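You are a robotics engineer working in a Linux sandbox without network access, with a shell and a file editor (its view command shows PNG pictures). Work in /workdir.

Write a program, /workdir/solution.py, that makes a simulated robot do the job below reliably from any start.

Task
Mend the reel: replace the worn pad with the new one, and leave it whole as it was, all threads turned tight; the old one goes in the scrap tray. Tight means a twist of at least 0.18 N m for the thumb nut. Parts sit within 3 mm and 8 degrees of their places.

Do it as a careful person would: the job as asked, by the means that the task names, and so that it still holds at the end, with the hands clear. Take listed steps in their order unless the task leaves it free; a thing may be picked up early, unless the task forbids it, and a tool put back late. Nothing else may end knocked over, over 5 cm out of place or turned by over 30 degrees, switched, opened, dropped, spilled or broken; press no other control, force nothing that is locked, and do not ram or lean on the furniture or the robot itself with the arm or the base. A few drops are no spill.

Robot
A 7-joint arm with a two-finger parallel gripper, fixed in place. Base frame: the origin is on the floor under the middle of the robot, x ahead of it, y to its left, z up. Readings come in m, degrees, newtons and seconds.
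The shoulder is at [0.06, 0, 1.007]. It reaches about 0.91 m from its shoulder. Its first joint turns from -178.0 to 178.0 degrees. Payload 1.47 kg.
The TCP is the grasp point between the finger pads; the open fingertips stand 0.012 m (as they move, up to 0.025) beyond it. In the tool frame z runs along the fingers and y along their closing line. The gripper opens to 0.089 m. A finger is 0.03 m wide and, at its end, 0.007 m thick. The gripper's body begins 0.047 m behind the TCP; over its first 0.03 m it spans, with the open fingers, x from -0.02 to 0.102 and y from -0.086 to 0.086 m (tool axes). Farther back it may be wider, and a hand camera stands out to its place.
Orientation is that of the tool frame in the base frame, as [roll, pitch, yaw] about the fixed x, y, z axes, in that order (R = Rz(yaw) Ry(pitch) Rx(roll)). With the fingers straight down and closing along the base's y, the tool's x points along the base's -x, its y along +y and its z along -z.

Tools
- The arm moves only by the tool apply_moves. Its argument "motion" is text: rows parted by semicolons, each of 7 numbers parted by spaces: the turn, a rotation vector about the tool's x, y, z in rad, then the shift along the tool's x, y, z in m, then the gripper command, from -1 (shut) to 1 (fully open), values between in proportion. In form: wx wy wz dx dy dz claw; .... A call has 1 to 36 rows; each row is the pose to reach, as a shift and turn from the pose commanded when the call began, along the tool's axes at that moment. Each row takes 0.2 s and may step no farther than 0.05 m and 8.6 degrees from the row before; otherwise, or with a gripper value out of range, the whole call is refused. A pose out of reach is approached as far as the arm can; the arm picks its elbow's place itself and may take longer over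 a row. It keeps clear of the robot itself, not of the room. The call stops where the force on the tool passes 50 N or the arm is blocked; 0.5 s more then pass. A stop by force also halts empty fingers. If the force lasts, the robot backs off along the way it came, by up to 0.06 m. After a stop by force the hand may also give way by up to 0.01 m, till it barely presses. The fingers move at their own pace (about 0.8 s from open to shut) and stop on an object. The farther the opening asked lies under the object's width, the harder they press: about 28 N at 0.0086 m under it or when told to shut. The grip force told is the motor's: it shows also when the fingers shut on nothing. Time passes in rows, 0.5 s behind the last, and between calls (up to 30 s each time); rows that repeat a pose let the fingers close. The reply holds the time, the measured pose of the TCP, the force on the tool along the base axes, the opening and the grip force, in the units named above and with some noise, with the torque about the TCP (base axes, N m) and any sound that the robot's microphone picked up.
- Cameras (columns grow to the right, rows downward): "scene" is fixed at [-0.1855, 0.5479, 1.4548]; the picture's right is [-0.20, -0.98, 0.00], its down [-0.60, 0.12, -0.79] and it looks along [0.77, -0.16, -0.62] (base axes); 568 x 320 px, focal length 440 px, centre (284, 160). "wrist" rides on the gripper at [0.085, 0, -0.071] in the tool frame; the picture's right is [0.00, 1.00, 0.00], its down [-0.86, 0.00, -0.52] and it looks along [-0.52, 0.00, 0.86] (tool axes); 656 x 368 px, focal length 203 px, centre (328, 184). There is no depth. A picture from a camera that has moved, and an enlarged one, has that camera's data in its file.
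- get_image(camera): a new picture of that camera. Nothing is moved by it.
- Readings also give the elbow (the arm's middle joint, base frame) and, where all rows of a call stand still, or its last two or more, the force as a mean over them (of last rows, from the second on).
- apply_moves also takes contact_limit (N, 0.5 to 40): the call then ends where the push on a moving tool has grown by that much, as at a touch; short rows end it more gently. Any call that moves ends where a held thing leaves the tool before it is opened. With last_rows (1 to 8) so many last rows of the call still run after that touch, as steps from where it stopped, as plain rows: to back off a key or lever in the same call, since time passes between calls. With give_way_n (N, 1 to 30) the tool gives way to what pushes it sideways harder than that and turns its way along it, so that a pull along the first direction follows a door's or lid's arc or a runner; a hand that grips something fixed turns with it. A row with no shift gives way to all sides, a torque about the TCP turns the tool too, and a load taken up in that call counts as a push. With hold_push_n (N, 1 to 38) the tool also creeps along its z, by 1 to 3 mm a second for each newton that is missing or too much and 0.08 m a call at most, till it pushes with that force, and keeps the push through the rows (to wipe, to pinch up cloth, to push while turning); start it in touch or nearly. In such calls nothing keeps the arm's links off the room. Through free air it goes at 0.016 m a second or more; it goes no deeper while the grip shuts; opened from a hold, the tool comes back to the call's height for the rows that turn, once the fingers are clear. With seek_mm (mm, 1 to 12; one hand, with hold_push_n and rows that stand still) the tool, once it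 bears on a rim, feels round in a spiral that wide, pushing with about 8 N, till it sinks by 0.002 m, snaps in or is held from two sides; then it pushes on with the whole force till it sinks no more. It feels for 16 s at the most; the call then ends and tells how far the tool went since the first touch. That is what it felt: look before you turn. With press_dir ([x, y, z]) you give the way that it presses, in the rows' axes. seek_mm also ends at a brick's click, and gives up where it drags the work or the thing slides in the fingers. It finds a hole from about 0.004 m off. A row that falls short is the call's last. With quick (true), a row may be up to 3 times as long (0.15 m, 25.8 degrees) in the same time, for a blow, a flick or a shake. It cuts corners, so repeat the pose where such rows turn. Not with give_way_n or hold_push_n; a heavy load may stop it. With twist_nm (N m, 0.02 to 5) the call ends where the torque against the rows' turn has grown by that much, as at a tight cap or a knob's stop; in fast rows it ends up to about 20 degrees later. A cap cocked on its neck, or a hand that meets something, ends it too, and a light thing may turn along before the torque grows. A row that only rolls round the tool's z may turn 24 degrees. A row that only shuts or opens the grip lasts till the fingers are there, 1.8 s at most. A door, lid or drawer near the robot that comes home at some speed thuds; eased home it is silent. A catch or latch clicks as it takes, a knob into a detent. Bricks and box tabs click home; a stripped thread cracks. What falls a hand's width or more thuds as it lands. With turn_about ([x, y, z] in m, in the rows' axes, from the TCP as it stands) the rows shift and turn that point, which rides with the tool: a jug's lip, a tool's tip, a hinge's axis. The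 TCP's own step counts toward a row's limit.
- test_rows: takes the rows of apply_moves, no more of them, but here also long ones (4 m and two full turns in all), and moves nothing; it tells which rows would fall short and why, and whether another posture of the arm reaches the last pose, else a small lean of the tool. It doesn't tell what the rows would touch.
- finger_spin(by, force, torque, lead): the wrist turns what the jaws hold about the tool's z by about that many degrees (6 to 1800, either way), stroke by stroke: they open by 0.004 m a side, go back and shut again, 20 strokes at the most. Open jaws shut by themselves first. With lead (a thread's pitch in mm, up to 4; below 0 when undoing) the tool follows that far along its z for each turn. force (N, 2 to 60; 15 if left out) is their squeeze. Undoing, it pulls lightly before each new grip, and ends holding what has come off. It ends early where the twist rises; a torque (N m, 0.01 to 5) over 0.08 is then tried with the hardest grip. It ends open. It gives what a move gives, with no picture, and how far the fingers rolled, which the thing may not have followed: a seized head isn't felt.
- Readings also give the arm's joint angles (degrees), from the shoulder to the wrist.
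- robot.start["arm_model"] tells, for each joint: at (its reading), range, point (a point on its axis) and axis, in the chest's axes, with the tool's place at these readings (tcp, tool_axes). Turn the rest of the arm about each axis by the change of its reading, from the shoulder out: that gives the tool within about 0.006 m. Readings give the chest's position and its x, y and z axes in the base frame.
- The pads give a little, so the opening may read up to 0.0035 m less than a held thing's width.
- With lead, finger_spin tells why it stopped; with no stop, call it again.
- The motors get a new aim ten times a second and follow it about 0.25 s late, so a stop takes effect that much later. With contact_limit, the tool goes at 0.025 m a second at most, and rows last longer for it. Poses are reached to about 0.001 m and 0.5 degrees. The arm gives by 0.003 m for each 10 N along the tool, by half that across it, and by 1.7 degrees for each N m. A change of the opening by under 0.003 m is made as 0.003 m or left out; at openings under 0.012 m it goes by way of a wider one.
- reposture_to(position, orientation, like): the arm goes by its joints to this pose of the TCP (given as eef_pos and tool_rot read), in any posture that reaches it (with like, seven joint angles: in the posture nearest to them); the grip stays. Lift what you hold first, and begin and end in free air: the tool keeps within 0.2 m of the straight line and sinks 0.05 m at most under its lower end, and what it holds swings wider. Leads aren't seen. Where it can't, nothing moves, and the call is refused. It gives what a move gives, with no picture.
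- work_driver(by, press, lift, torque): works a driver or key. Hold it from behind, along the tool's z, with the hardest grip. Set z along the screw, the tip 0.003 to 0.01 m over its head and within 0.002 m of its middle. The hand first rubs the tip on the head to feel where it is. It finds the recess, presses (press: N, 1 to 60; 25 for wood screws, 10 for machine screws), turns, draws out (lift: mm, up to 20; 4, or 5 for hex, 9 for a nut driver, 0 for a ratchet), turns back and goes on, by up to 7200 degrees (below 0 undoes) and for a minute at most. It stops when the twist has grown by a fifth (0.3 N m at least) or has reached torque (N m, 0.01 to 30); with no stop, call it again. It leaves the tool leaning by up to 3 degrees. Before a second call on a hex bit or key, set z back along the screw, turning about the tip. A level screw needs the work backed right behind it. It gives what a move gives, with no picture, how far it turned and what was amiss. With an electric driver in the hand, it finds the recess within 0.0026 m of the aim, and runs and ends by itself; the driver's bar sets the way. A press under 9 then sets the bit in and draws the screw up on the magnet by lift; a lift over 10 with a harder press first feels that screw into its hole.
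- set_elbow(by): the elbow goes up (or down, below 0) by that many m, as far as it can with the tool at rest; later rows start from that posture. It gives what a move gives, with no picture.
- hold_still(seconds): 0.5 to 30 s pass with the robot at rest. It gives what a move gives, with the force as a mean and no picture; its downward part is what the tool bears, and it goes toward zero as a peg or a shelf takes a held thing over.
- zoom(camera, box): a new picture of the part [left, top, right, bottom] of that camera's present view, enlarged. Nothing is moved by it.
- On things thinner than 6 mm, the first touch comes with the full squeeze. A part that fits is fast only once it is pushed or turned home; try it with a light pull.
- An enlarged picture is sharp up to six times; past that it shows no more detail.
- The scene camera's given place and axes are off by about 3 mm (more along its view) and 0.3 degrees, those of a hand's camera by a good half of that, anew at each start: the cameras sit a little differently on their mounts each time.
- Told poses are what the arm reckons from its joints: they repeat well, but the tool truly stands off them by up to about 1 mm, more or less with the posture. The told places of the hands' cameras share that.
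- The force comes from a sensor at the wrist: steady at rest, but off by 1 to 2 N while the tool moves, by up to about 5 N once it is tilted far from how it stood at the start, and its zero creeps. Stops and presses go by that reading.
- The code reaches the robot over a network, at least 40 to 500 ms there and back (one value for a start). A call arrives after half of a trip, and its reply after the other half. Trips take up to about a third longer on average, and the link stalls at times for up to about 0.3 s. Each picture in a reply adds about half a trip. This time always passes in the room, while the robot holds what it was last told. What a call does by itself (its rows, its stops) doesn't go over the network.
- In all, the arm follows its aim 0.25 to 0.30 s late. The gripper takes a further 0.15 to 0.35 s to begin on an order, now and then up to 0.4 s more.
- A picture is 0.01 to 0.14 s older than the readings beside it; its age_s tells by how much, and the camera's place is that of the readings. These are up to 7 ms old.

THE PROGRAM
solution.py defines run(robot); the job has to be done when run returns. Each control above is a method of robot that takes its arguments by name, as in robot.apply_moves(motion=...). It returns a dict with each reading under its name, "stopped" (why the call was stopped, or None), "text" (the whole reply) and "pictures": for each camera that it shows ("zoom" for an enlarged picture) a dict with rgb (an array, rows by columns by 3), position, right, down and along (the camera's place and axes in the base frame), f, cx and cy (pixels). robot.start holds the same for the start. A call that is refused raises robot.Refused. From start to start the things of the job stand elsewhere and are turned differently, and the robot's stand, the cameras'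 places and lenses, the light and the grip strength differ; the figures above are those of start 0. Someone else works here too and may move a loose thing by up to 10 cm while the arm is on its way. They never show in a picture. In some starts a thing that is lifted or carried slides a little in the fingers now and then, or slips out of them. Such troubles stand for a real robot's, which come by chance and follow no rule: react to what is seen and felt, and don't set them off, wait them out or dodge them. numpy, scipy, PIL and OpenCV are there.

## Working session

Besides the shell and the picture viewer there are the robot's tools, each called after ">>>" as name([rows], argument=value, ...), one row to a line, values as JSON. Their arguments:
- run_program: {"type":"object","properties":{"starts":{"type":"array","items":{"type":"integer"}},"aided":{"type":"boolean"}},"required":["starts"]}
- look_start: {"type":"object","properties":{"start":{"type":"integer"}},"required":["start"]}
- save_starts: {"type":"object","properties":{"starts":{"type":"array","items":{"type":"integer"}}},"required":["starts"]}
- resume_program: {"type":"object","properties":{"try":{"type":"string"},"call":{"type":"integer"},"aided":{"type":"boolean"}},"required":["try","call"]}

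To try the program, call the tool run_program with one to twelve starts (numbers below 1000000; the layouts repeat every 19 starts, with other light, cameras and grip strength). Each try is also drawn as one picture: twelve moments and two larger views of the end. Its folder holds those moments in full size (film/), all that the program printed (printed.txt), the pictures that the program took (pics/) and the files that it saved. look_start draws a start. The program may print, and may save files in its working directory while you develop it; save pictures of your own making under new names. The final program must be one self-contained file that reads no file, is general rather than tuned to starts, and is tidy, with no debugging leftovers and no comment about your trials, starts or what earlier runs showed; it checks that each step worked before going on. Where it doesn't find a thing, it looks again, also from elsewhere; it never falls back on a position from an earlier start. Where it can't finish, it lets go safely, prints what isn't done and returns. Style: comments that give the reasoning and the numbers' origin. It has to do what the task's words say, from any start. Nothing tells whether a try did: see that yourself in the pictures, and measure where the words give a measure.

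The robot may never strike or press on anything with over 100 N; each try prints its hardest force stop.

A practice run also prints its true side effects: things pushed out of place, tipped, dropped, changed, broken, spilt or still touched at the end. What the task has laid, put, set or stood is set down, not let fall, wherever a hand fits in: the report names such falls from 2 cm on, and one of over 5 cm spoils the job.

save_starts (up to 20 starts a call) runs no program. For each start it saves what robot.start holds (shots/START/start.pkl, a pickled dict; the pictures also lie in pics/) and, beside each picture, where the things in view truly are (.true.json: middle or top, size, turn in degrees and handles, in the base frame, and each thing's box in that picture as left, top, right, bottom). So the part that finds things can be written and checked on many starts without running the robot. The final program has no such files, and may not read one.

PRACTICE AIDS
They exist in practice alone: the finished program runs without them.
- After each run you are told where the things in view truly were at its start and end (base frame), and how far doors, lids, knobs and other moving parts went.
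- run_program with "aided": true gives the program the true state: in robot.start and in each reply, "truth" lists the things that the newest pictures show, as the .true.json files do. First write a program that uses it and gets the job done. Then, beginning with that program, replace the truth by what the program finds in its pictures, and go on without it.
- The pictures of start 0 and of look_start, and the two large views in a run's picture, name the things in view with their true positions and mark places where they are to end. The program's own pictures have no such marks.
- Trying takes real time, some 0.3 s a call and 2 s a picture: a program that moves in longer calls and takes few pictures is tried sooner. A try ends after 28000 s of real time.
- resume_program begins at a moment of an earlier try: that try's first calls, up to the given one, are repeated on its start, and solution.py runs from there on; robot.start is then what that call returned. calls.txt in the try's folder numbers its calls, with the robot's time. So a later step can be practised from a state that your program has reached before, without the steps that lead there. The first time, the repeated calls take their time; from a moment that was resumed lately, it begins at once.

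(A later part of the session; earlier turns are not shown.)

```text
    satin ribbon roll [0.507, 0.503, 0.795] [0.056, 0.056, 0.025] -63.0 0 [0.783, 0.808]
    blue reel flange [0.507, 0.503, 0.816] [0.084, 0.084, 0.016] -63.0 0 [0.808, 0.824]
    thumb nut [0.507, 0.503, 0.831] [0.03, 0.03, 0.015] -63.0 0 [0.824, 0.839]
    scrap tray [0.666, 0.394, 0.75] [0.12, 0.1, 0.02] -50.0 0 [0.74, 0.76]
wall 1798453749.03117

start 16: the program ran to its end; ended at 46 s after 42 calls; force stops 0; side effects: none; picture: runs/008_start16/film.png
truly, at the start (base frame, m): reel base middle [0.175, 0.459, 0.789], turned -27.0 degrees; new pad middle [0.298, 0.345, 0.744], turned 66.0 degrees; white reel flange middle [0.175, 0.459, 0.79], turned -27.0 degrees; satin ribbon roll middle [0.175, 0.459, 0.795], turned -27.0 degrees; blue reel flange middle [0.175, 0.459, 0.816], turned -27.0 degrees; thumb nut middle [0.175, 0.459, 0.831], turned -27.0 degrees; scrap tray top [0.502, 0.294, 0.744], turned 107.0 degrees
truly, at the end (base frame, m): reel base middle [0.175, 0.459, 0.789], turned -27.0 degrees; new pad middle [0.298, 0.346, 0.744], turned 66.0 degrees; white reel flange middle [0.175, 0.459, 0.79], turned -27.0 degrees; satin ribbon roll middle [0.175, 0.459, 0.795], turned -27.0 degrees; blue reel flange middle [0.175, 0.459, 0.816], turned -27.0 degrees; thumb nut middle [0.175, 0.459, 0.831], turned -27.0 degrees; scrap tray top [0.502, 0.294, 0.744], turned 107.0 degrees; leaflet middle [0.405, 0.699, 0.873], turned -35.0 degrees; green serger cone middle [-0.071, 0.735, 0.787], turned -135.0 degrees; scrap tray middle [0.502, 0.294, 0.75], turned 107.0 degrees; thread mast middle [0.049, 0.856, 0.835], turned -135.0 degrees; mast block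 middle [0.049, 0.856, 0.76], turned -45.0 degrees
] [0.12, 0.1, 0.02] 107.0 0 [0.74, 0.76]
29 [5.3s] apply_moves {} t 32.5 [0.1756, 0.4584, 0.8894] [-179.8, 0.1, 165.9] F [-0.1, 0.2, 0.1] T [-0.04, -0.01, 0.01] gap 0.0399 0.1 j7 -90.5 stop: None []
30 [4.2s] apply_moves {} t 34.3 [0.1748, 0.459, 0.8498] [-179.8, 0.1, 165.9] F [-0.3, 0.1, 0.2] T [-0.02, -0.04, 0.02] gap 0.0399 0.0 j7 -90.7 stop: None []
31 [1.1s] zoom wrist
32 [11.4s] apply_moves {} t 35.8 [0.1748, 0.459, 0.8498] [-179.8, 0.1, 165.9] F [-0.3, 0.0, 0.2] T [-0.04, -0.03, 0.04] gap 0.0292 27.6 j7 -90.7 stop: None ['mean force: [-0.26, 0.03, 0.19]']
33 [2.4s] zoom wrist
34 [11.7s] apply_moves {} t 36.8 [0.1746, 0.4591, 0.8497] [-179.8, 0.2, 163.9] F [0.1, 0.0, 0.0] T [-0.01, -0.02, 0.43] gap 0.0292 28.1 j7 -88.6 stop: None []
35 [21.3s] apply_moves {} t 38.4 [0.1741, 0.4592, 0.8495] [180.0, 0.1, 160.5] F [0.2, 0.7, -0.2] T [0.05, -0.01, 0.35] gap 0.0296 27.8 j7 -85.3 stop: None []
36 [16.7s] apply_moves {} t 39.4 [0.1741, 0.4591, 0.8493] [179.9, 0.0, 157.7] F [0.2, 3.6, -0.2] T [0.02, 0.02, 0.39] gap 0.0296 27.8 j7 -82.6 stop: None []
37 [13.3s] apply_moves {} t 40.2 [0.1741, 0.4588, 0.8489] [179.9, 0.0, 151.6] F [0.1, 3.5, -0.4] T [0.05, 0.01, 0.27] gap 0.0299 27.9 j7 -76.6 stop: None []
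38 [11.2s] apply_moves {} t 41.0 [0.174, 0.459, 0.8487] [180.0, 0.0, 145.1] F [-0.3, 1.7, -0.3] T [0.01, 0.0, 0.18] gap 0.0296 28.1 j7 -71.1 stop: None []
39 [11.6s] apply_moves {} t 41.9 [0.1749, 0.4582, 0.8486] [179.9, 0.0, 138.9] F [0.8, 2.1, -0.1] T [0.02, -0.03, 0.05] gap 0.0287 28.3 j7 -65.0 stop: None []
40 [22.8s] apply_moves {} t 43.5 [0.1745, 0.4586, 0.8487] [-180.0, 0.0, 132.9] F [0.1, 1.6, -2.8] T [0.04, 0.02, -0.08] gap 0.0281 28.6 j7 -59.1 stop: None []
41 [12.1s] apply_moves {} t 45.6 [0.1748, 0.4585, 0.8493] [-180.0, 0.0, 132.9] F [0.2, 0.5, 0.2] T [-0.06, 0.04, 0.01] gap 0.0399 0.1 j7 -59.0 stop: None ['mean force: [0.1, 0.63, -1.42]']
42 [1.1s] zoom wrist
    reel base [0.175, 0.459, 0.789] [0.15, 0.12, 0.098] -27.0 0 [0.74, 0.838]
    new pad [0.298, 0.346, 0.744] [0.048, 0.048, 0.009] 66.0 0 [0.74, 0.749]
    white reel flange [0.175, 0.459, 0.79] [0.084, 0.084, 0.022] -27.0 0 [0.779, 0.801]
    satin ribbon roll [0.175, 0.459, 0.795] [0.056, 0.056, 0.025] -27.0 0 [0.783, 0.808]
    blue reel flange [0.175, 0.459, 0.816] [0.084, 0.084, 0.016] -27.0 0 [0.808, 0.824]
    thumb nut [0.175, 0.459, 0.831] [0.03, 0.03, 0.015] -27.0 0 [0.824, 0.839]
    scrap tray [0.502, 0.294, 0.75] [0.12, 0.1, 0.02] 107.0 0 [0.74, 0.76]
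wall 1798453811.043773

start 17: the program ran to its end; ended at 45 s after 39 calls; force stops 0; side effects: none; picture: runs/008_start17/film.png
truly, at the start (base frame, m): reel base middle [0.414, 0.596, 0.789], turned 25.0 degrees; new pad middle [0.342, 0.423, 0.744], turned 21.0 degrees; white reel flange middle [0.414, 0.596, 0.79], turned 25.0 degrees; satin ribbon roll middle [0.414, 0.596, 0.795], turned 25.0 degrees; blue reel flange middle [0.414, 0.596, 0.816], turned 25.0 degrees; thumb nut middle [0.414, 0.596, 0.831], turned 25.0 degrees; scrap tray top [0.587, 0.469, 0.744], turned -32.0 degrees
truly, at the end (base frame, m): reel base middle [0.414, 0.596, 0.789], turned 25.0 degrees; new pad middle [0.342, 0.422, 0.744], turned 21.0 degrees; white reel flange middle [0.414, 0.596, 0.79], turned 25.0 degrees; satin ribbon roll middle [0.414, 0.596, 0.795], turned 25.0 degrees; blue reel flange middle [0.414, 0.596, 0.816], turned 25.0 degrees; thumb nut middle [0.414, 0.596, 0.831], turned 25.0 degrees; scrap tray top [0.587, 0.469, 0.744], turned -32.0 degrees; scrap tray middle [0.587, 0.469, 0.75], turned -32.0 degrees; leaflet middle [0.626, 0.803, 0.873], turned -51.0 degrees
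0.15, 0.12, 0.098] 25.0 0 [0.74, 0.838]
    new pad [0.342, 0.422, 0.744] [0.048, 0.048, 0.009] 21.0 0 [0.74, 0.749]
    white reel flange [0.414, 0.596, 0.79] [0.084, 0.084, 0.022] 25.0 0 [0.779, 0.801]
    satin ribbon roll [0.414, 0.596, 0.795] [0.056, 0.056, 0.025] 25.0 0 [0.783, 0.808]
    blue reel flange [0.414, 0.596, 0.816] [0.084, 0.084, 0.016] 25.0 0 [0.808, 0.824]
    thumb nut [0.414, 0.596, 0.831] [0.03, 0.03, 0.015] 25.0 0 [0.824, 0.839]
    scrap tray [0.587, 0.469, 0.75] [0.12, 0.1, 0.02] -32.0 0 [0.74, 0.76]
29 [3.8s] apply_moves {} t 36.4 [0.4139, 0.5961, 0.8898] [-180.0, 0.0, 149.3] F [-0.3, 0.0, 0.4] T [0.01, -0.04, 0.0] gap 0.0395 0.1 j7 -96.5 stop: None []
30 [2.8s] apply_moves {} t 37.5 [0.4141, 0.5958, 0.85] [-180.0, 0.0, 149.4] F [0.2, 0.1, 0.6] T [-0.01, 0.03, 0.0] gap 0.0395 0.0 j7 -98.1 stop: None []
31 [1.3s] zoom wrist
32 [10.2s] apply_moves {} t 39.4 [0.4143, 0.5961, 0.8497] [179.9, 0.0, 149.4] F [1.1, 2.1, 0.1] T [0.03, -0.03, -0.02] gap 0.0293 28.1 j7 -98.0 stop: None ['mean force: [0.49, 0.98, 0.0]']
33 [4.1s] zoom wrist
34 [12.6s] apply_moves {} t 40.6 [0.4142, 0.5962, 0.8497] [179.9, 0.0, 146.4] F [0.0, 0.4, 0.3] T [0.02, -0.01, 0.05] gap 0.0288 27.8 j7 -95.1 stop: None []
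35 [10.9s] apply_moves {} t 41.6 [0.4142, 0.5962, 0.8497] [179.9, -0.1, 143.2] F [0.3, 0.0, 0.2] T [0.04, 0.02, 0.0] gap 0.0285 28.4 j7 -92.1 stop: None []
36 [10.9s] apply_moves {} t 42.5 [0.4141, 0.5963, 0.8497] [179.9, -0.1, 140.3] F [0.2, 0.0, 0.0] T [0.02, 0.01, -0.07] gap 0.028 26.9 j7 -89.3 stop: None []
37 [11.5s] apply_moves {} t 43.5 [0.4134, 0.597, 0.8496] [179.9, -0.1, 135.3] F [-0.3, 1.5, 0.0] T [0.02, 0.0, 0.58] gap 0.028 27.8 j7 -84.4 stop: None []
38 [10.7s] apply_moves {} t 44.8 [0.4142, 0.5957, 0.8496] [179.9, -0.1, 134.3] F [0.2, -0.1, 0.0] T [0.03, 0.03, -0.01] gap 0.04 0.1 j7 -83.6 stop: None ['mean force: [-0.03, 0.9, -0.29]']
39 [1.9s] zoom wrist
    reel base [0.414, 0.596, 0.789] [0.15, 0.12, 0.098] 25.0 0 [0.74, 0.838]
    new pad [0.342, 0.422, 0.744] [0.048, 0.048, 0.009] 21.0 0 [0.74, 0.749]
    white reel flange [0.414, 0.596, 0.79] [0.084, 0.084, 0.022] 25.0 0 [0.779, 0.801]
    satin ribbon roll [0.414, 0.596, 0.795] [0.056, 0.056, 0.025] 25.0 0 [0.783, 0.808]
    blue reel flange [0.414, 0.596, 0.816] [0.084, 0.084, 0.016] 25.0 0 [0.808, 0.824]
    thumb nut [0.414, 0.596, 0.831] [0.03, 0.03, 0.015] 25.0 0 [0.824, 0.839]
    scrap tray [0.587, 0.469, 0.75] [0.12, 0.1, 0.02] -32.0 0 [0.74, 0.76]
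wall 1798453785.3357415

start 18: the program ran to its end; ended at 56 s after 42 calls; force stops 0; side effects: none; picture: runs/008_start18/film.png
truly, at the start (base frame, m): reel base middle [0.424, 0.418, 0.789], turned 1.0 degrees; new pad middle [0.487, 0.238, 0.744], turned 176.0 degrees; white reel flange middle [0.424, 0.418, 0.79], turned 1.0 degrees; satin ribbon roll middle [0.424, 0.418, 0.795], turned 1.0 degrees; blue reel flange middle [0.424, 0.418, 0.816], turned 1.0 degrees; thumb nut middle [0.424, 0.418, 0.831], turned 1.0 degrees; scrap tray top [0.606, 0.337, 0.744], turned -48.0 degrees; scrap tray middle [0.606, 0.337, 0.75], turned -48.0 degrees; leaflet middle [0.639, 0.593, 0.873], turned -35.0 degrees; flower center middle [0.633, 0.039, 0.748], turned -135.0 degrees; leaf pair middle [0.689, 0.089, 0.744], turned -70.0 degrees
truly, at the end (base frame, m): reel base middle [0.424, 0.418, 0.789], turned -2.0 degrees; new pad middle [0.487, 0.238, 0.744], turned 176.0 degrees; white reel flange middle [0.424, 0.418, 0.79], turned -2.0 degrees; satin ribbon roll middle [0.424, 0.418, 0.795], turned -2.0 degrees; blue reel flange middle [0.424, 0.418, 0.816], turned -2.0 degrees; thumb nut middle [0.424, 0.418, 0.831], turned -2.0 degrees; scrap tray top [0.606, 0.337, 0.744], turned -48.0 degrees; scrap tray middle [0.606, 0.337, 0.75], turned -48.0 degrees; leaflet middle [0.639, 0.593, 0.873], turned -35.0 degrees; thread mast middle [0.191, 0.785, 0.835], turned -135.0 degrees
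 0.75] [0.12, 0.1, 0.02] -48.0 0 [0.74, 0.76]
29 [5.9s] apply_moves {} t 39.1 [0.4248, 0.4168, 0.8898] [-179.8, 0.1, 138.7] F [-0.4, 0.1, 0.1] T [-0.02, -0.07, 0.0] gap 0.04 0.1 j7 -90.4 stop: None []
30 [4.8s] apply_moves {} t 41.2 [0.424, 0.4187, 0.8499] [-179.8, 0.1, 138.7] F [0.0, 0.0, -0.3] T [0.0, 0.0, 0.02] gap 0.04 0.2 j7 -90.1 stop: None []
31 [2.3s] zoom wrist
32 [12.4s] apply_moves {} t 43.5 [0.424, 0.4186, 0.8498] [-179.8, 0.1, 138.8] F [-0.4, -0.4, 0.3] T [0.02, -0.02, 0.01] gap 0.03 28.0 j7 -90.1 stop: None ['mean force: [-0.18, -0.19, 0.02]']
33 [5.1s] zoom wrist
34 [14.9s] apply_moves {} t 45.1 [0.424, 0.4187, 0.8496] [-179.8, 0.1, 136.6] F [0.3, -0.2, 0.0] T [0.01, -0.03, 0.25] gap 0.03 28.0 j7 -88.0 stop: None []
35 [25.4s] apply_moves {} t 47.0 [0.4238, 0.4188, 0.8491] [-179.9, 0.1, 133.3] F [0.9, 2.6, -2.0] T [0.02, -0.04, 0.17] gap 0.03 28.2 j7 -84.9 stop: None []
36 [16.2s] apply_moves {} t 48.1 [0.4239, 0.4187, 0.8489] [-179.9, 0.0, 130.4] F [0.7, 1.3, -2.1] T [0.04, -0.05, 0.19] gap 0.0296 27.5 j7 -82.2 stop: None []
37 [13.6s] apply_moves {} t 49.2 [0.4243, 0.4179, 0.8491] [-179.9, 0.0, 124.1] F [0.9, -0.9, -2.5] T [0.03, -0.05, 0.08] gap 0.0293 28.4 j7 -76.3 stop: None []
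38 [17.6s] apply_moves {} t 50.3 [0.4235, 0.4194, 0.8492] [-179.9, 0.1, 118.1] F [0.7, 1.4, -3.3] T [-0.01, 0.02, -0.02] gap 0.0283 28.1 j7 -70.4 stop: None []
39 [15.1s] apply_moves {} t 51.4 [0.4242, 0.4182, 0.8493] [-179.9, 0.0, 112.8] F [-0.3, -0.1, -2.5] T [0.03, -0.07, 0.37] gap 0.0276 27.3 j7 -65.5 stop: None []
40 [16.6s] apply_moves {} t 52.5 [0.4238, 0.4184, 0.8492] [-179.9, 0.0, 107.0] F [0.1, 0.0, -3.1] T [-0.03, 0.0, 0.54] gap 0.0279 28.2 j7 -60.0 stop: None []
41 [13.1s] apply_moves {} t 54.8 [0.4239, 0.4185, 0.8501] [-179.8, 0.0, 106.0] F [0.2, 0.2, -0.2] T [-0.04, 0.02, 0.01] gap 0.04 0.1 j7 -59.0 stop: None ['mean force: [0.02, -0.01, -1.2]']
42 [1.5s] zoom wrist
    reel base [0.424, 0.418, 0.789] [0.15, 0.12, 0.098] -2.0 0 [0.74, 0.838]
    new pad [0.487, 0.238, 0.744] [0.048, 0.048, 0.009] 176.0 0 [0.74, 0.749]
    white reel flange [0.424, 0.418, 0.79] [0.084, 0.084, 0.022] -2.0 0 [0.779, 0.801]
    satin ribbon roll [0.424, 0.418, 0.795] [0.056, 0.056, 0.025] -2.0 0 [0.783, 0.808]
    blue reel flange [0.424, 0.418, 0.816] [0.084, 0.084, 0.016] -2.0 0 [0.808, 0.824]
    thumb nut [0.424, 0.418, 0.831] [0.03, 0.03, 0.015] -2.0 0 [0.824, 0.839]
    scrap tray [0.606, 0.337, 0.75] [0.12, 0.1, 0.02] -48.0 0 [0.74, 0.76]
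wall 1798453876.0892441
```

```bash
cd /workdir; ls runs/008_start7 runs/008_start7/pics | head -40; sed -n '1,26p' runs/008_start7/printed.txt | cut -c1-170; cat > dev/logs.py <<'EOF'
import pickle,glob,numpy as np
from PIL import Image, ImageDraw
def load(d):
    f=glob.glob(d+'/**/log.pkl',recursive=True)
    return pickle.load(open(f[0],'rb')) if f else []
def sheet(ims,labels,out,cols=3,scale=1.0):
    w,h=int(ims[0].shape[1]*scale),int(ims[0].shape[0]*scale)
    W=Image.new('RGB',(w*cols,h*((len(ims)+cols-1)//cols)))
    for i,(a,l) in enumerate(zip(ims,labels)):
        m=Image.fromarray(np.clip(a,0,255).astype('uint8')).convert('RGB'); k=min(w/m.width,h/m.height); m=m.resize((int(m.width*k),int(m.height*k)),Image.LANCZOS)
        ImageDraw.Draw(m).text((2,2),str(l),fill=(255,255,0)); W.paste(m,((i%cols)*w,(i//cols)*h))
    W.save(out)
EOF
python3 - <<'EOF'
import sys; sys.path.insert(0,'dev')
from logs import *
ims=[];L=[]
for s in [4, 5, 6, 7, 9, 10, 11, 12, 13, 16, 17, 18]:
    lg=load(f'runs/008_start{s}')
    e=[e for e in lg if e['tag']=='survey'][0]; ims.append(e['pic']['rgb']); L.append(s)
    print(s,[(e['tag'],e['truth']['new pad']['centre'][:2]) for e in lg] if s==7 else '')
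sheet(ims,L,'m1.png')
EOF
```

```text
runs/008_start7:
calls.txt
film
film.png
log.pkl
pics
printed.txt
solution.py

runs/008_start7/pics:
000_scene.json
000_scene.png
000_wrist.json
000_wrist.png
002_wrist.json
002_wrist.png
004_wrist.json
004_wrist.png
007_wrist.json
007_wrist.png
008_zoom.json
008_zoom.png
010_zoom.json
010_zoom.png
013_zoom.json
013_zoom.png
016_wrist.json
016_wrist.png
019_zoom.json
019_zoom.png
024_zoom.json
024_zoom.png
027_zoom.json
027_zoom.png
034_wrist.json
034_wrist.png
037_zoom.json
037_zoom.png
040_zoom.json
040_zoom.png
wall 1798453567.2981372
1 [5.4s] apply_moves {} t 2.1 [0.1442, 0.4201, 1.0596] [180.0, 0.1, -131.4] F [0.3, -0.2, 0.0] T [0.04, 0.04, -0.01] gap 0.0888 0.1 j7 -152.9 stop: None []
3 [4.8s] apply_moves {} t 4.2 [0.2919, 0.3905, 1.0599] [179.8, 0.0, -131.4] F [0.1, 0.0, 0.1] T [0.01, 0.02, 0.0] gap 0.0888 0.0 j7 -170.1 stop: None []
5 [6.5s] apply_moves {} t 7.4 [0.1746, 0.5667, 0.9014] [-180.0, 0.1, -131.4] F [0.0, -0.2, 0.1] T [0.03, 0.01, 0.0] gap 0.0888 0.1 j7 -144.3 stop: None []
7 [1.8s] zoom wrist
8 [7.1s] apply_moves {} t 11.1 [0.1745, 0.5666, 0.9] [-179.8, -0.2, 108.8] F [0.0, -0.2, 0.2] T [0.02, 0.0, 0.0] gap 0.0888 0.1 j7 -31.0 stop: None []
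9 [1.7s] zoom wrist
10 [5.3s] apply_moves {} t 13.5 [0.1732, 0.567, 0.8998] [180.0, 0.1, -11.5] F [0.2, 0.2, 0.4] T [-0.03, 0.03, -0.01] gap 0.0888 0.0 j7 83.7 stop: None []
11 [2.2s] zoom wrist
12 [6.6s] apply_moves {} t 16.4 [0.1742, 0.5667, 0.9002] [179.9, 0.1, 168.9] F [0.2, -0.2, 0.5] T [0.03, 0.04, 0.0] gap 0.0888 0.0 j7 -87.9 stop: None []
13 [4.9s] apply_moves {} t 18.4 [0.3815, 0.4562, 0.8994] [-179.8, -0.2, 144.5] F [0.2, 0.5, 0.2] T [-0.06, 0.04, 0.0] gap 0.062 0.1 j7 -90.0 stop: None []
15 [3.7s] apply_moves {} t 20.1 [0.3824, 0.456, 0.8203] [-179.9, 0.0, 144.5] F [0.7, 0.1, 1.4] T [-0.01, 0.09, 0.0] gap 0.062 0.1 j7 -90.8 stop: None []
16 [1.9s] zoom wrist
17 [3.8s] apply_moves {} t 21.7 [0.3824, 0.4556, 0.7654] [-179.8, 0.0, 144.5] F [0.4, -0.2, 0.6] T [0.03, 0.05, 0.0] gap 0.062 0.2 j7 -90.8 stop: None []
18 [6.9s] apply_moves {'contact_limit': 3} t 24.4 [0.382, 0.4559, 0.7609] [-179.9, 0.0, 144.5] F [0.2, -0.2, 0.8] T [0.02, 0.03, 0.0] gap 0.062 0.6 j7 -90.6 stop: stopped
19 [3.3s] apply_moves {} t 25.4 [0.3819, 0.4557, 0.7636] [-179.8, 0.0, 144.5] F [0.1, -0.1, 0.2] T [0.01, 0.01, 0.0] gap 0.062 0.1 j7 -90.6 stop: None []
20 [1.7s] zoom wrist
21 [5.6s] apply_moves {} t 27.7 [0.3821, 0.4553, 0.7642] [180.0, 0.0, 144.5] F [0.0, -0.4, 1.4] T [-0.03, 0.1, 0.0] gap 0.0 19.5 j7 -90.7 stop: None ['mean force: [0.06, 
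22 [3.7s] apply_moves {} t 28.9 [0.3818, 0.4555, 0.8135] [180.0, 0.0, 144.5] F [0.3, -0.2, -0.2] T [0.01, 0.06, 0.0] gap 0.0 19.4 j7 -90.3 stop: None []
23 [1.7s] zoom wrist
24 [4.2s] apply_moves {} t 30.5 [0.3822, 0.4553, 0.7683] [-179.9, 0.0, 144.5] F [0.5, 0.1, 0.3] T [-0.01, 0.07, 0.01] gap 0.0 19.8 j7 -90.1 stop: None []
25 [5.9s] apply_moves {'contact_limit': 3} t 32.8 [0.3823, 0.4557, 0.7641] [180.0, 0.0, 144.5] F [0.3, -0.4, 1.0] T [0.04, 0.05, 0.01] gap 0.0 20.1 j7 -90.1 stop: stopped
26 [4.6s] apply_moves {} t 34.6 [0.3821, 0.4553, 0.7639] [179.9, 0.0, 144.5] F [0.4, 0.2, 0.4] T [-0.03, 0.06, 0.0] gap 0.0601 0.0 j7 -90.1 stop: None ['mean force: [0.41
27 [3.6s] apply_moves {} t 36.2 [0.3818, 0.4551, 0.8984] [-180.0, 0.0, 144.6] F [0.4, -0.4, 0.1] T [0.06, 0.06, 0.01] gap 0.0399 0.0 j7 -89.5 stop: None []
    reel base [0.174, 0.567, 0.789] [0.15, 0.12, 0.098] -15.0 0 [0.74, 0.838]
    new pad [0.338, 0.521, 0.744] [0.048, 0.048, 0.009] -87.0 0 [0.74, 0.749]
4 
5 
6 
7 [('start', [0.382, 0.456]), ('start', [0.382, 0.456]), ('survey', [0.382, 0.456]), ('survey2', [0.382, 0.456]), ('near', [0.382, 0.456]), ('cal', [0.382, 0.456]), ('cal', [0.382, 0.456]), ('cal', [0.382, 0.456]), ('padfar', [0.382, 0.456]), ('pad', [0.352, 0.5]), ('pad_pre', [0.338, 0.521]), ('pad_held', [0.338, 0.521]), ('padafter', [0.338, 0.521]), ('nut_pre', [0.338, 0.521]), ('nut_held', [0.338, 0.521]), ('end', [0.338, 0.521])]
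9 
10 
11 
12 
13 
16 
17 
18 
```

View /workdir/m1.png

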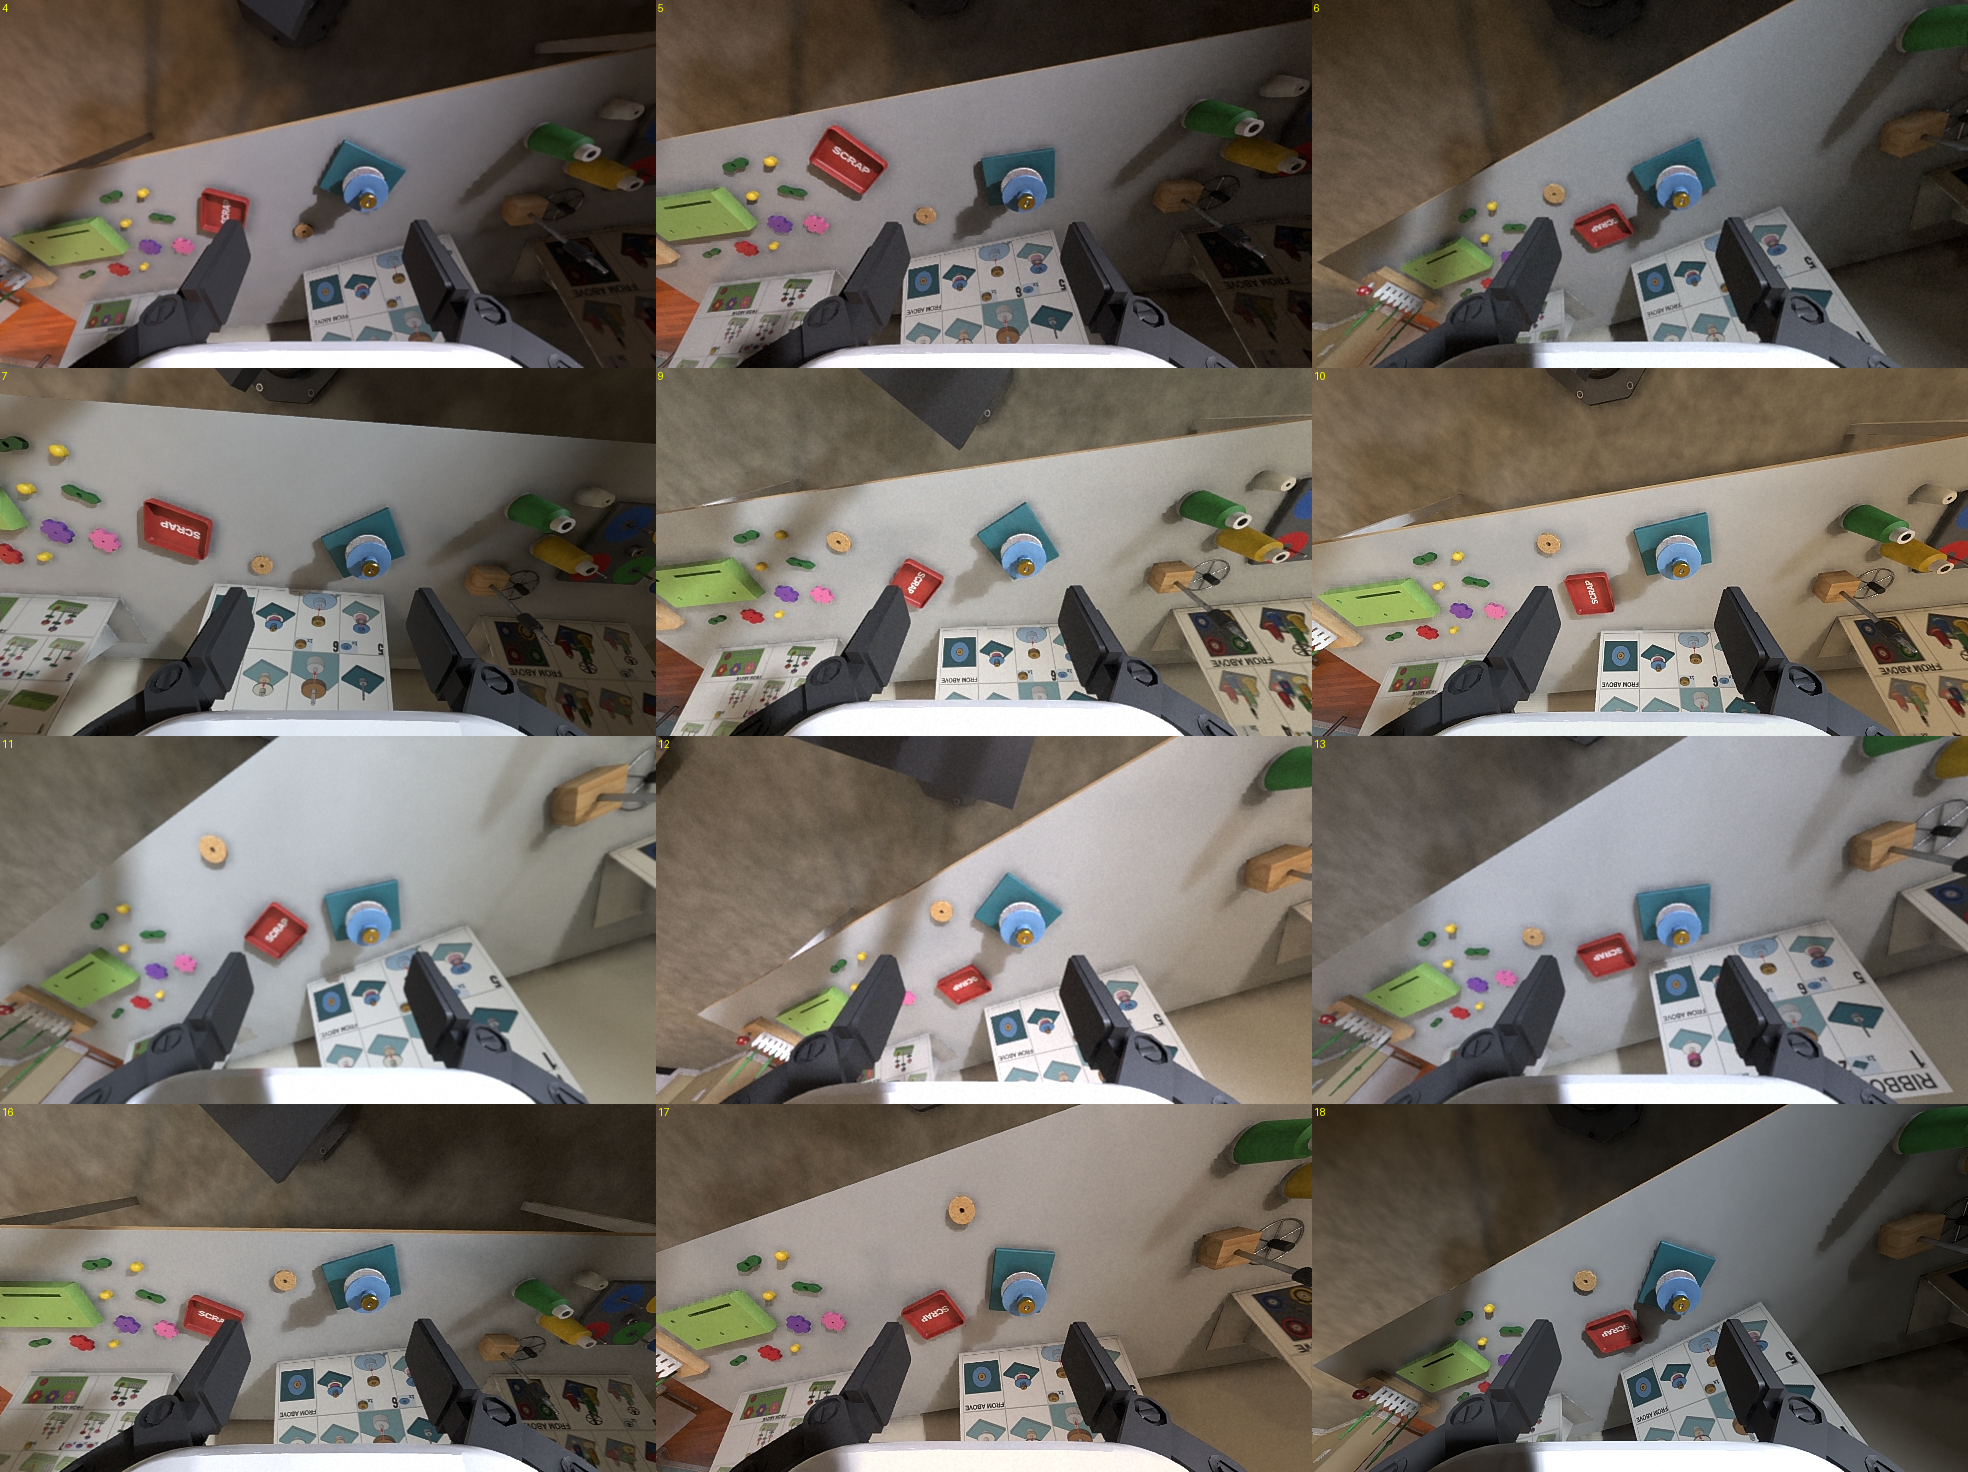

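```bash
cd /workdir; python3 - <<'EOF'
import sys; sys.path.insert(0,'dev')
from logs import *
ims=[];L=[]
for s in [4, 6, 11,12]:
    lg=load(f'runs/008_start{s}')
    cal=[e for e in lg if e['tag']=='cal']
    for e in [cal[0],cal[2]]+[e for e in lg if e['tag'] in('pad','pad_pre','pad_held','nut_held')]:
        ims.append(e['pic']['rgb']); L.append((s,e['tag']))
sheet(ims,L,'m1.png',cols=4,scale=0.72)
for s in [4, 5, 6, 7, 9, 10, 11, 12, 13, 16, 17, 18]:
    t=open(f'runs/008_start{s}/printed.txt').read().split('\n')
    import re
    print(s,[re.search(r'\] apply_moves .*? t \S+ \[\S+ \S+ (\S+)\].*gap (\S+ \S+)',l).groups() for l in t if l[:3] in('18 ','21 ','22 ','25 ')])
EOF
```

```text
4 [('0.7608', '0.0619 0.0'), ('0.7644', '0.0468 27.6'), ('0.8141', '0.0468 27.8'), ('0.7643', '0.0468 28.0')]
5 [('0.7604', '0.062 0.0'), ('0.7644', '0.0475 27.6'), ('0.8143', '0.0475 27.7'), ('0.7644', '0.0475 28.1')]
6 [('0.7609', '0.0621 0.2'), ('0.7645', '0.0476 27.7'), ('0.8149', '0.0476 27.4'), ('0.7642', '0.0476 27.1')]
7 [('0.7609', '0.062 0.6'), ('0.7642', '0.0 19.5'), ('0.8135', '0.0 19.4'), ('0.7641', '0.0 20.1')]
9 [('0.7609', '0.0619 0.1'), ('0.7638', '0.0477 27.6'), ('0.8142', '0.0477 27.5'), ('0.7637', '0.0477 28.0')]
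10 [('0.7607', '0.0619 0.0'), ('0.7641', '0.0464 27.8'), ('0.8149', '0.0464 27.7'), ('0.764', '0.0464 27.5')]
11 [('0.7605', '0.0619 0.3'), ('0.7645', '0.0477 28.0'), ('0.8149', '0.0477 27.8'), ('0.7647', '0.0477 27.7')]
12 [('0.7603', '0.062 0.1'), ('0.764', '0.0473 27.5'), ('0.8146', '0.0473 27.7'), ('0.764', '0.0467 27.2')]
13 [('0.7608', '0.0621 0.6'), ('0.764', '0.0481 27.4'), ('0.8146', '0.0481 27.5'), ('0.7639', '0.0481 27.8')]
16 [('0.76', '0.0621 0.2'), ('0.7643', '0.0473 27.5'), ('0.8148', '0.0473 28.0'), ('0.7641', '0.0473 27.8')]
17 [('0.7613', '0.062 0.0'), ('0.7643', '0.0475 27.3'), ('0.8142', '0.0475 27.1'), ('0.7644', '0.0475 27.6')]
18 [('0.7605', '0.062 0.1'), ('0.7642', '0.048 27.7'), ('0.8139', '0.048 27.7'), ('0.764', '0.048 27.9')]
```

View /workdir/m1.png

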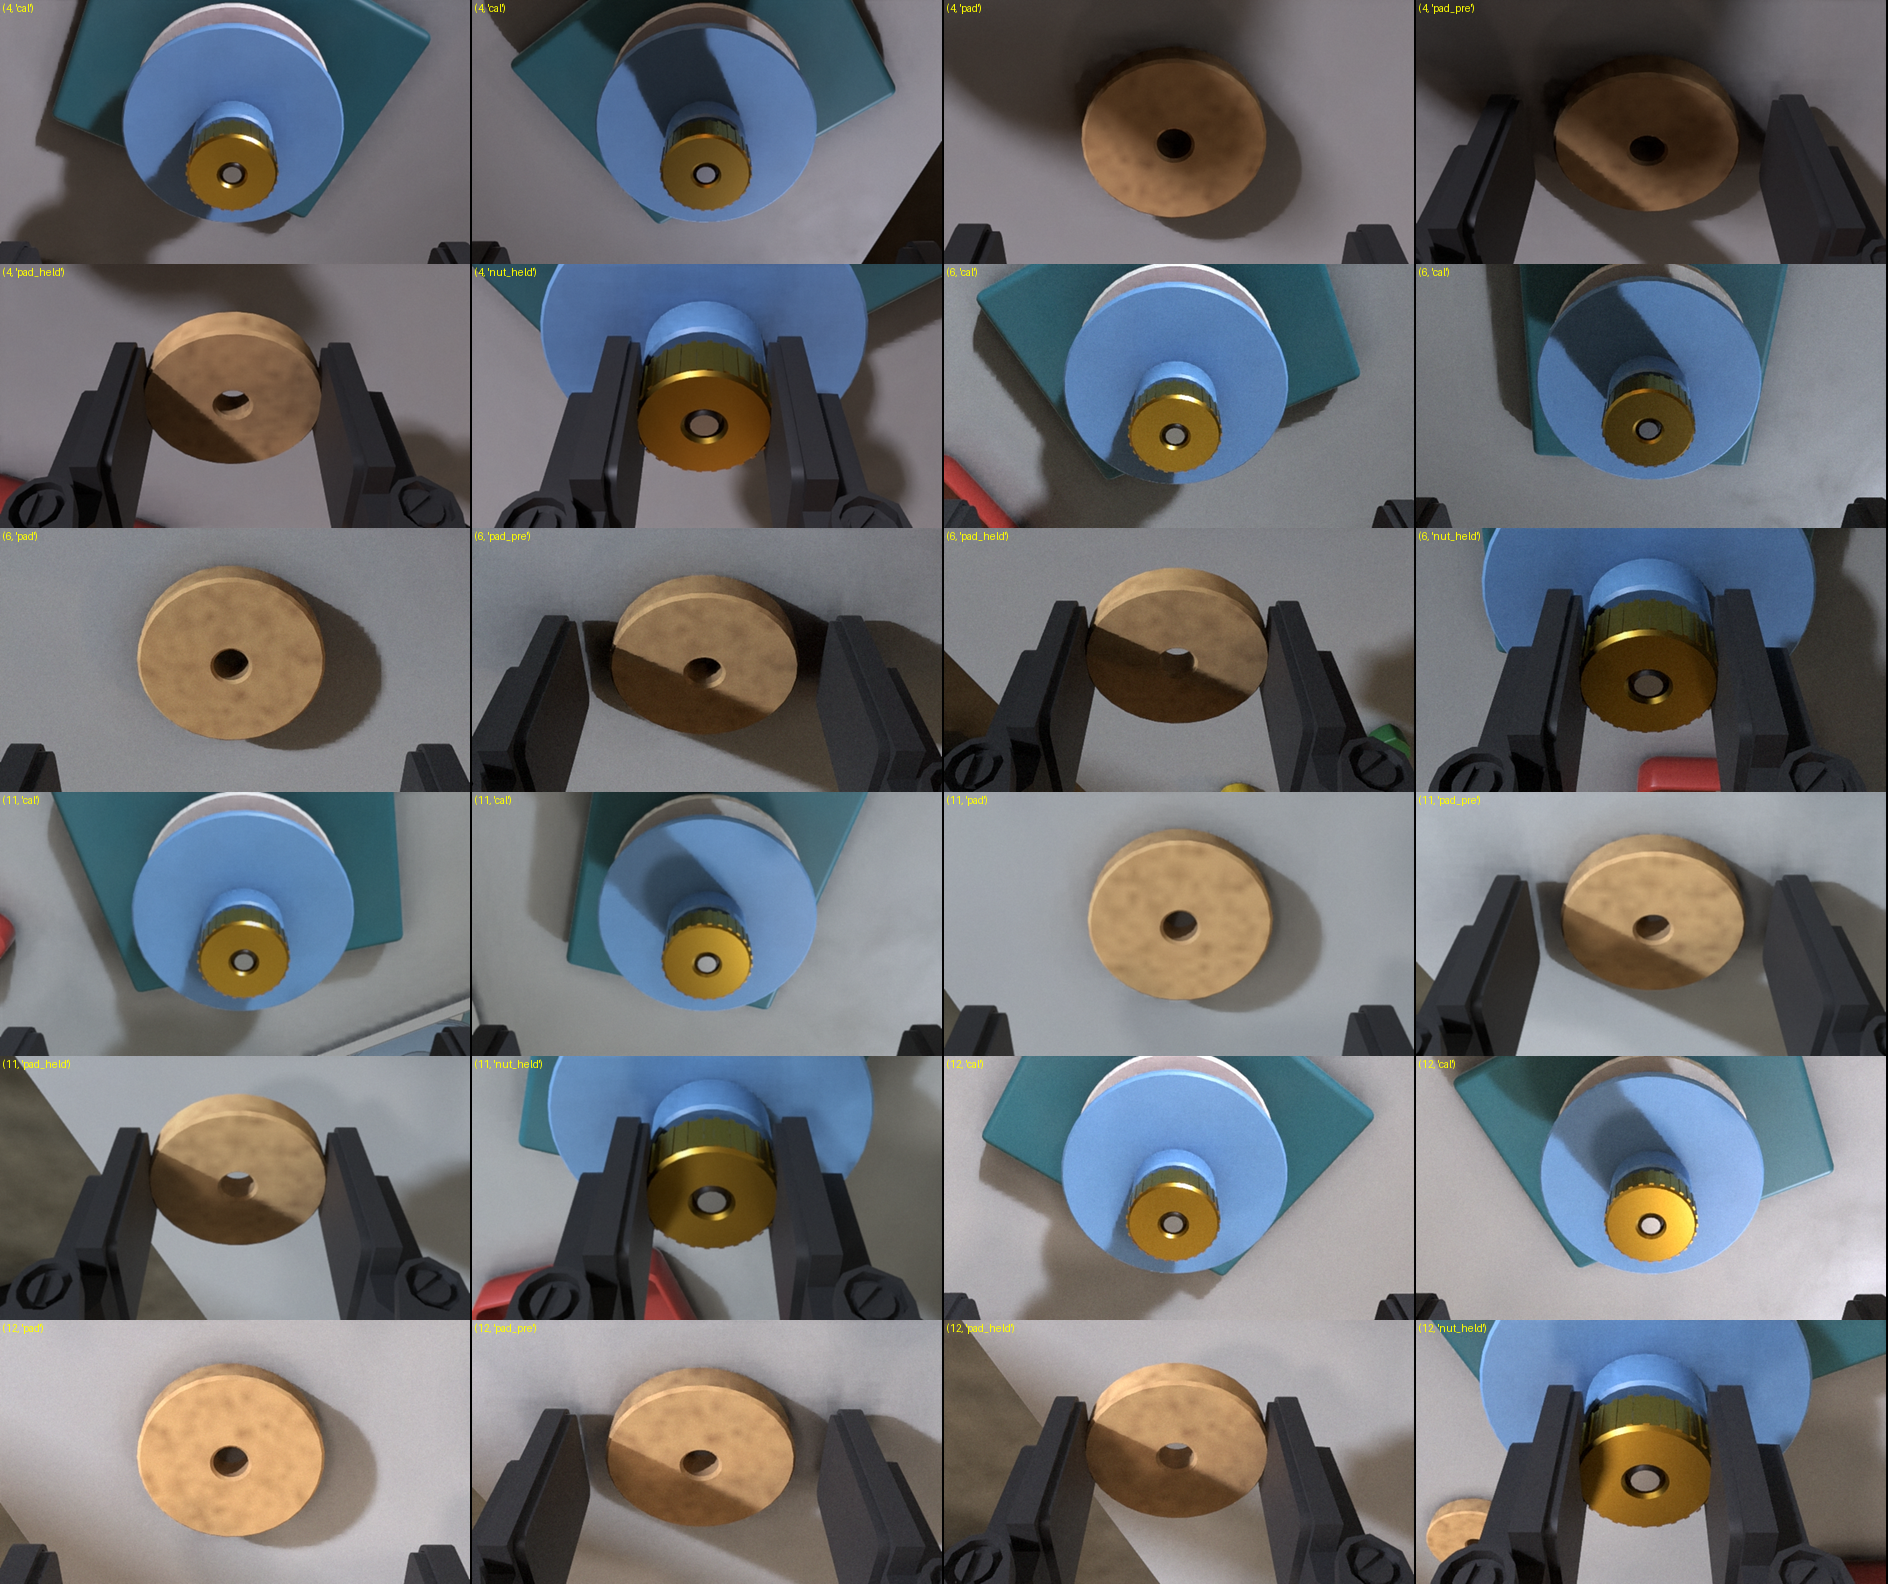

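```bash
cd /workdir; cat > dev/rect.py <<'EOF'
import numpy as np, cv2
def project(c,P):
    d=np.asarray(P)-c['position']; z=d@c['along']
    return np.stack([c['cx']+c['f']*(d@c['right'])/z, c['cy']+c['f']*(d@c['down'])/z],-1)
def rectify(c,o,ex,ey,n,res):
    a=(np.arange(n[0])-n[0]/2)*res; b=(np.arange(n[1])-n[1]/2)*res
    P=np.asarray(o)+a[None,:,None]*ex+b[:,None,None]*ey
    uv=(project(c,P)-0.5).astype('float32')
    return cv2.remap(c['rgb'],uv[...,0],uv[...,1],cv2.INTER_LINEAR)
EOF
python3 - <<'EOF'
import sys; sys.path.insert(0,'dev')
from logs import *; from rect import *
ex=np.array([1,-1,0])/2**.5; ey=np.array([-1,-1,0])/2**.5
ims=[];L=[]
for s in [4, 5, 6, 7, 9, 10, 11, 12, 13, 16, 17, 18]:
    lg=load(f'runs/008_start{s}')
    e=[e for e in lg if e['tag']=='survey'][0]
    c=np.array(e['truth']['thumb nut']['centre']); c[2]=0.74
    im=rectify(e['pic'],c,ex,ey,(500,300),0.002)
    im=np.ascontiguousarray(np.clip(im*(150/np.median(im[120:180,100:200])),0,255).astype('uint8'))
    for k in range(0,500,50): im[:,k]=(255,255,0)
    for k in range(0,300,50): im[k]=(255,255,0)
    ims.append(im); L.append((s,round(-c@ey,3)))
sheet(ims,L,'m1.png',cols=3)
EOF
```

```text
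(no output)
```

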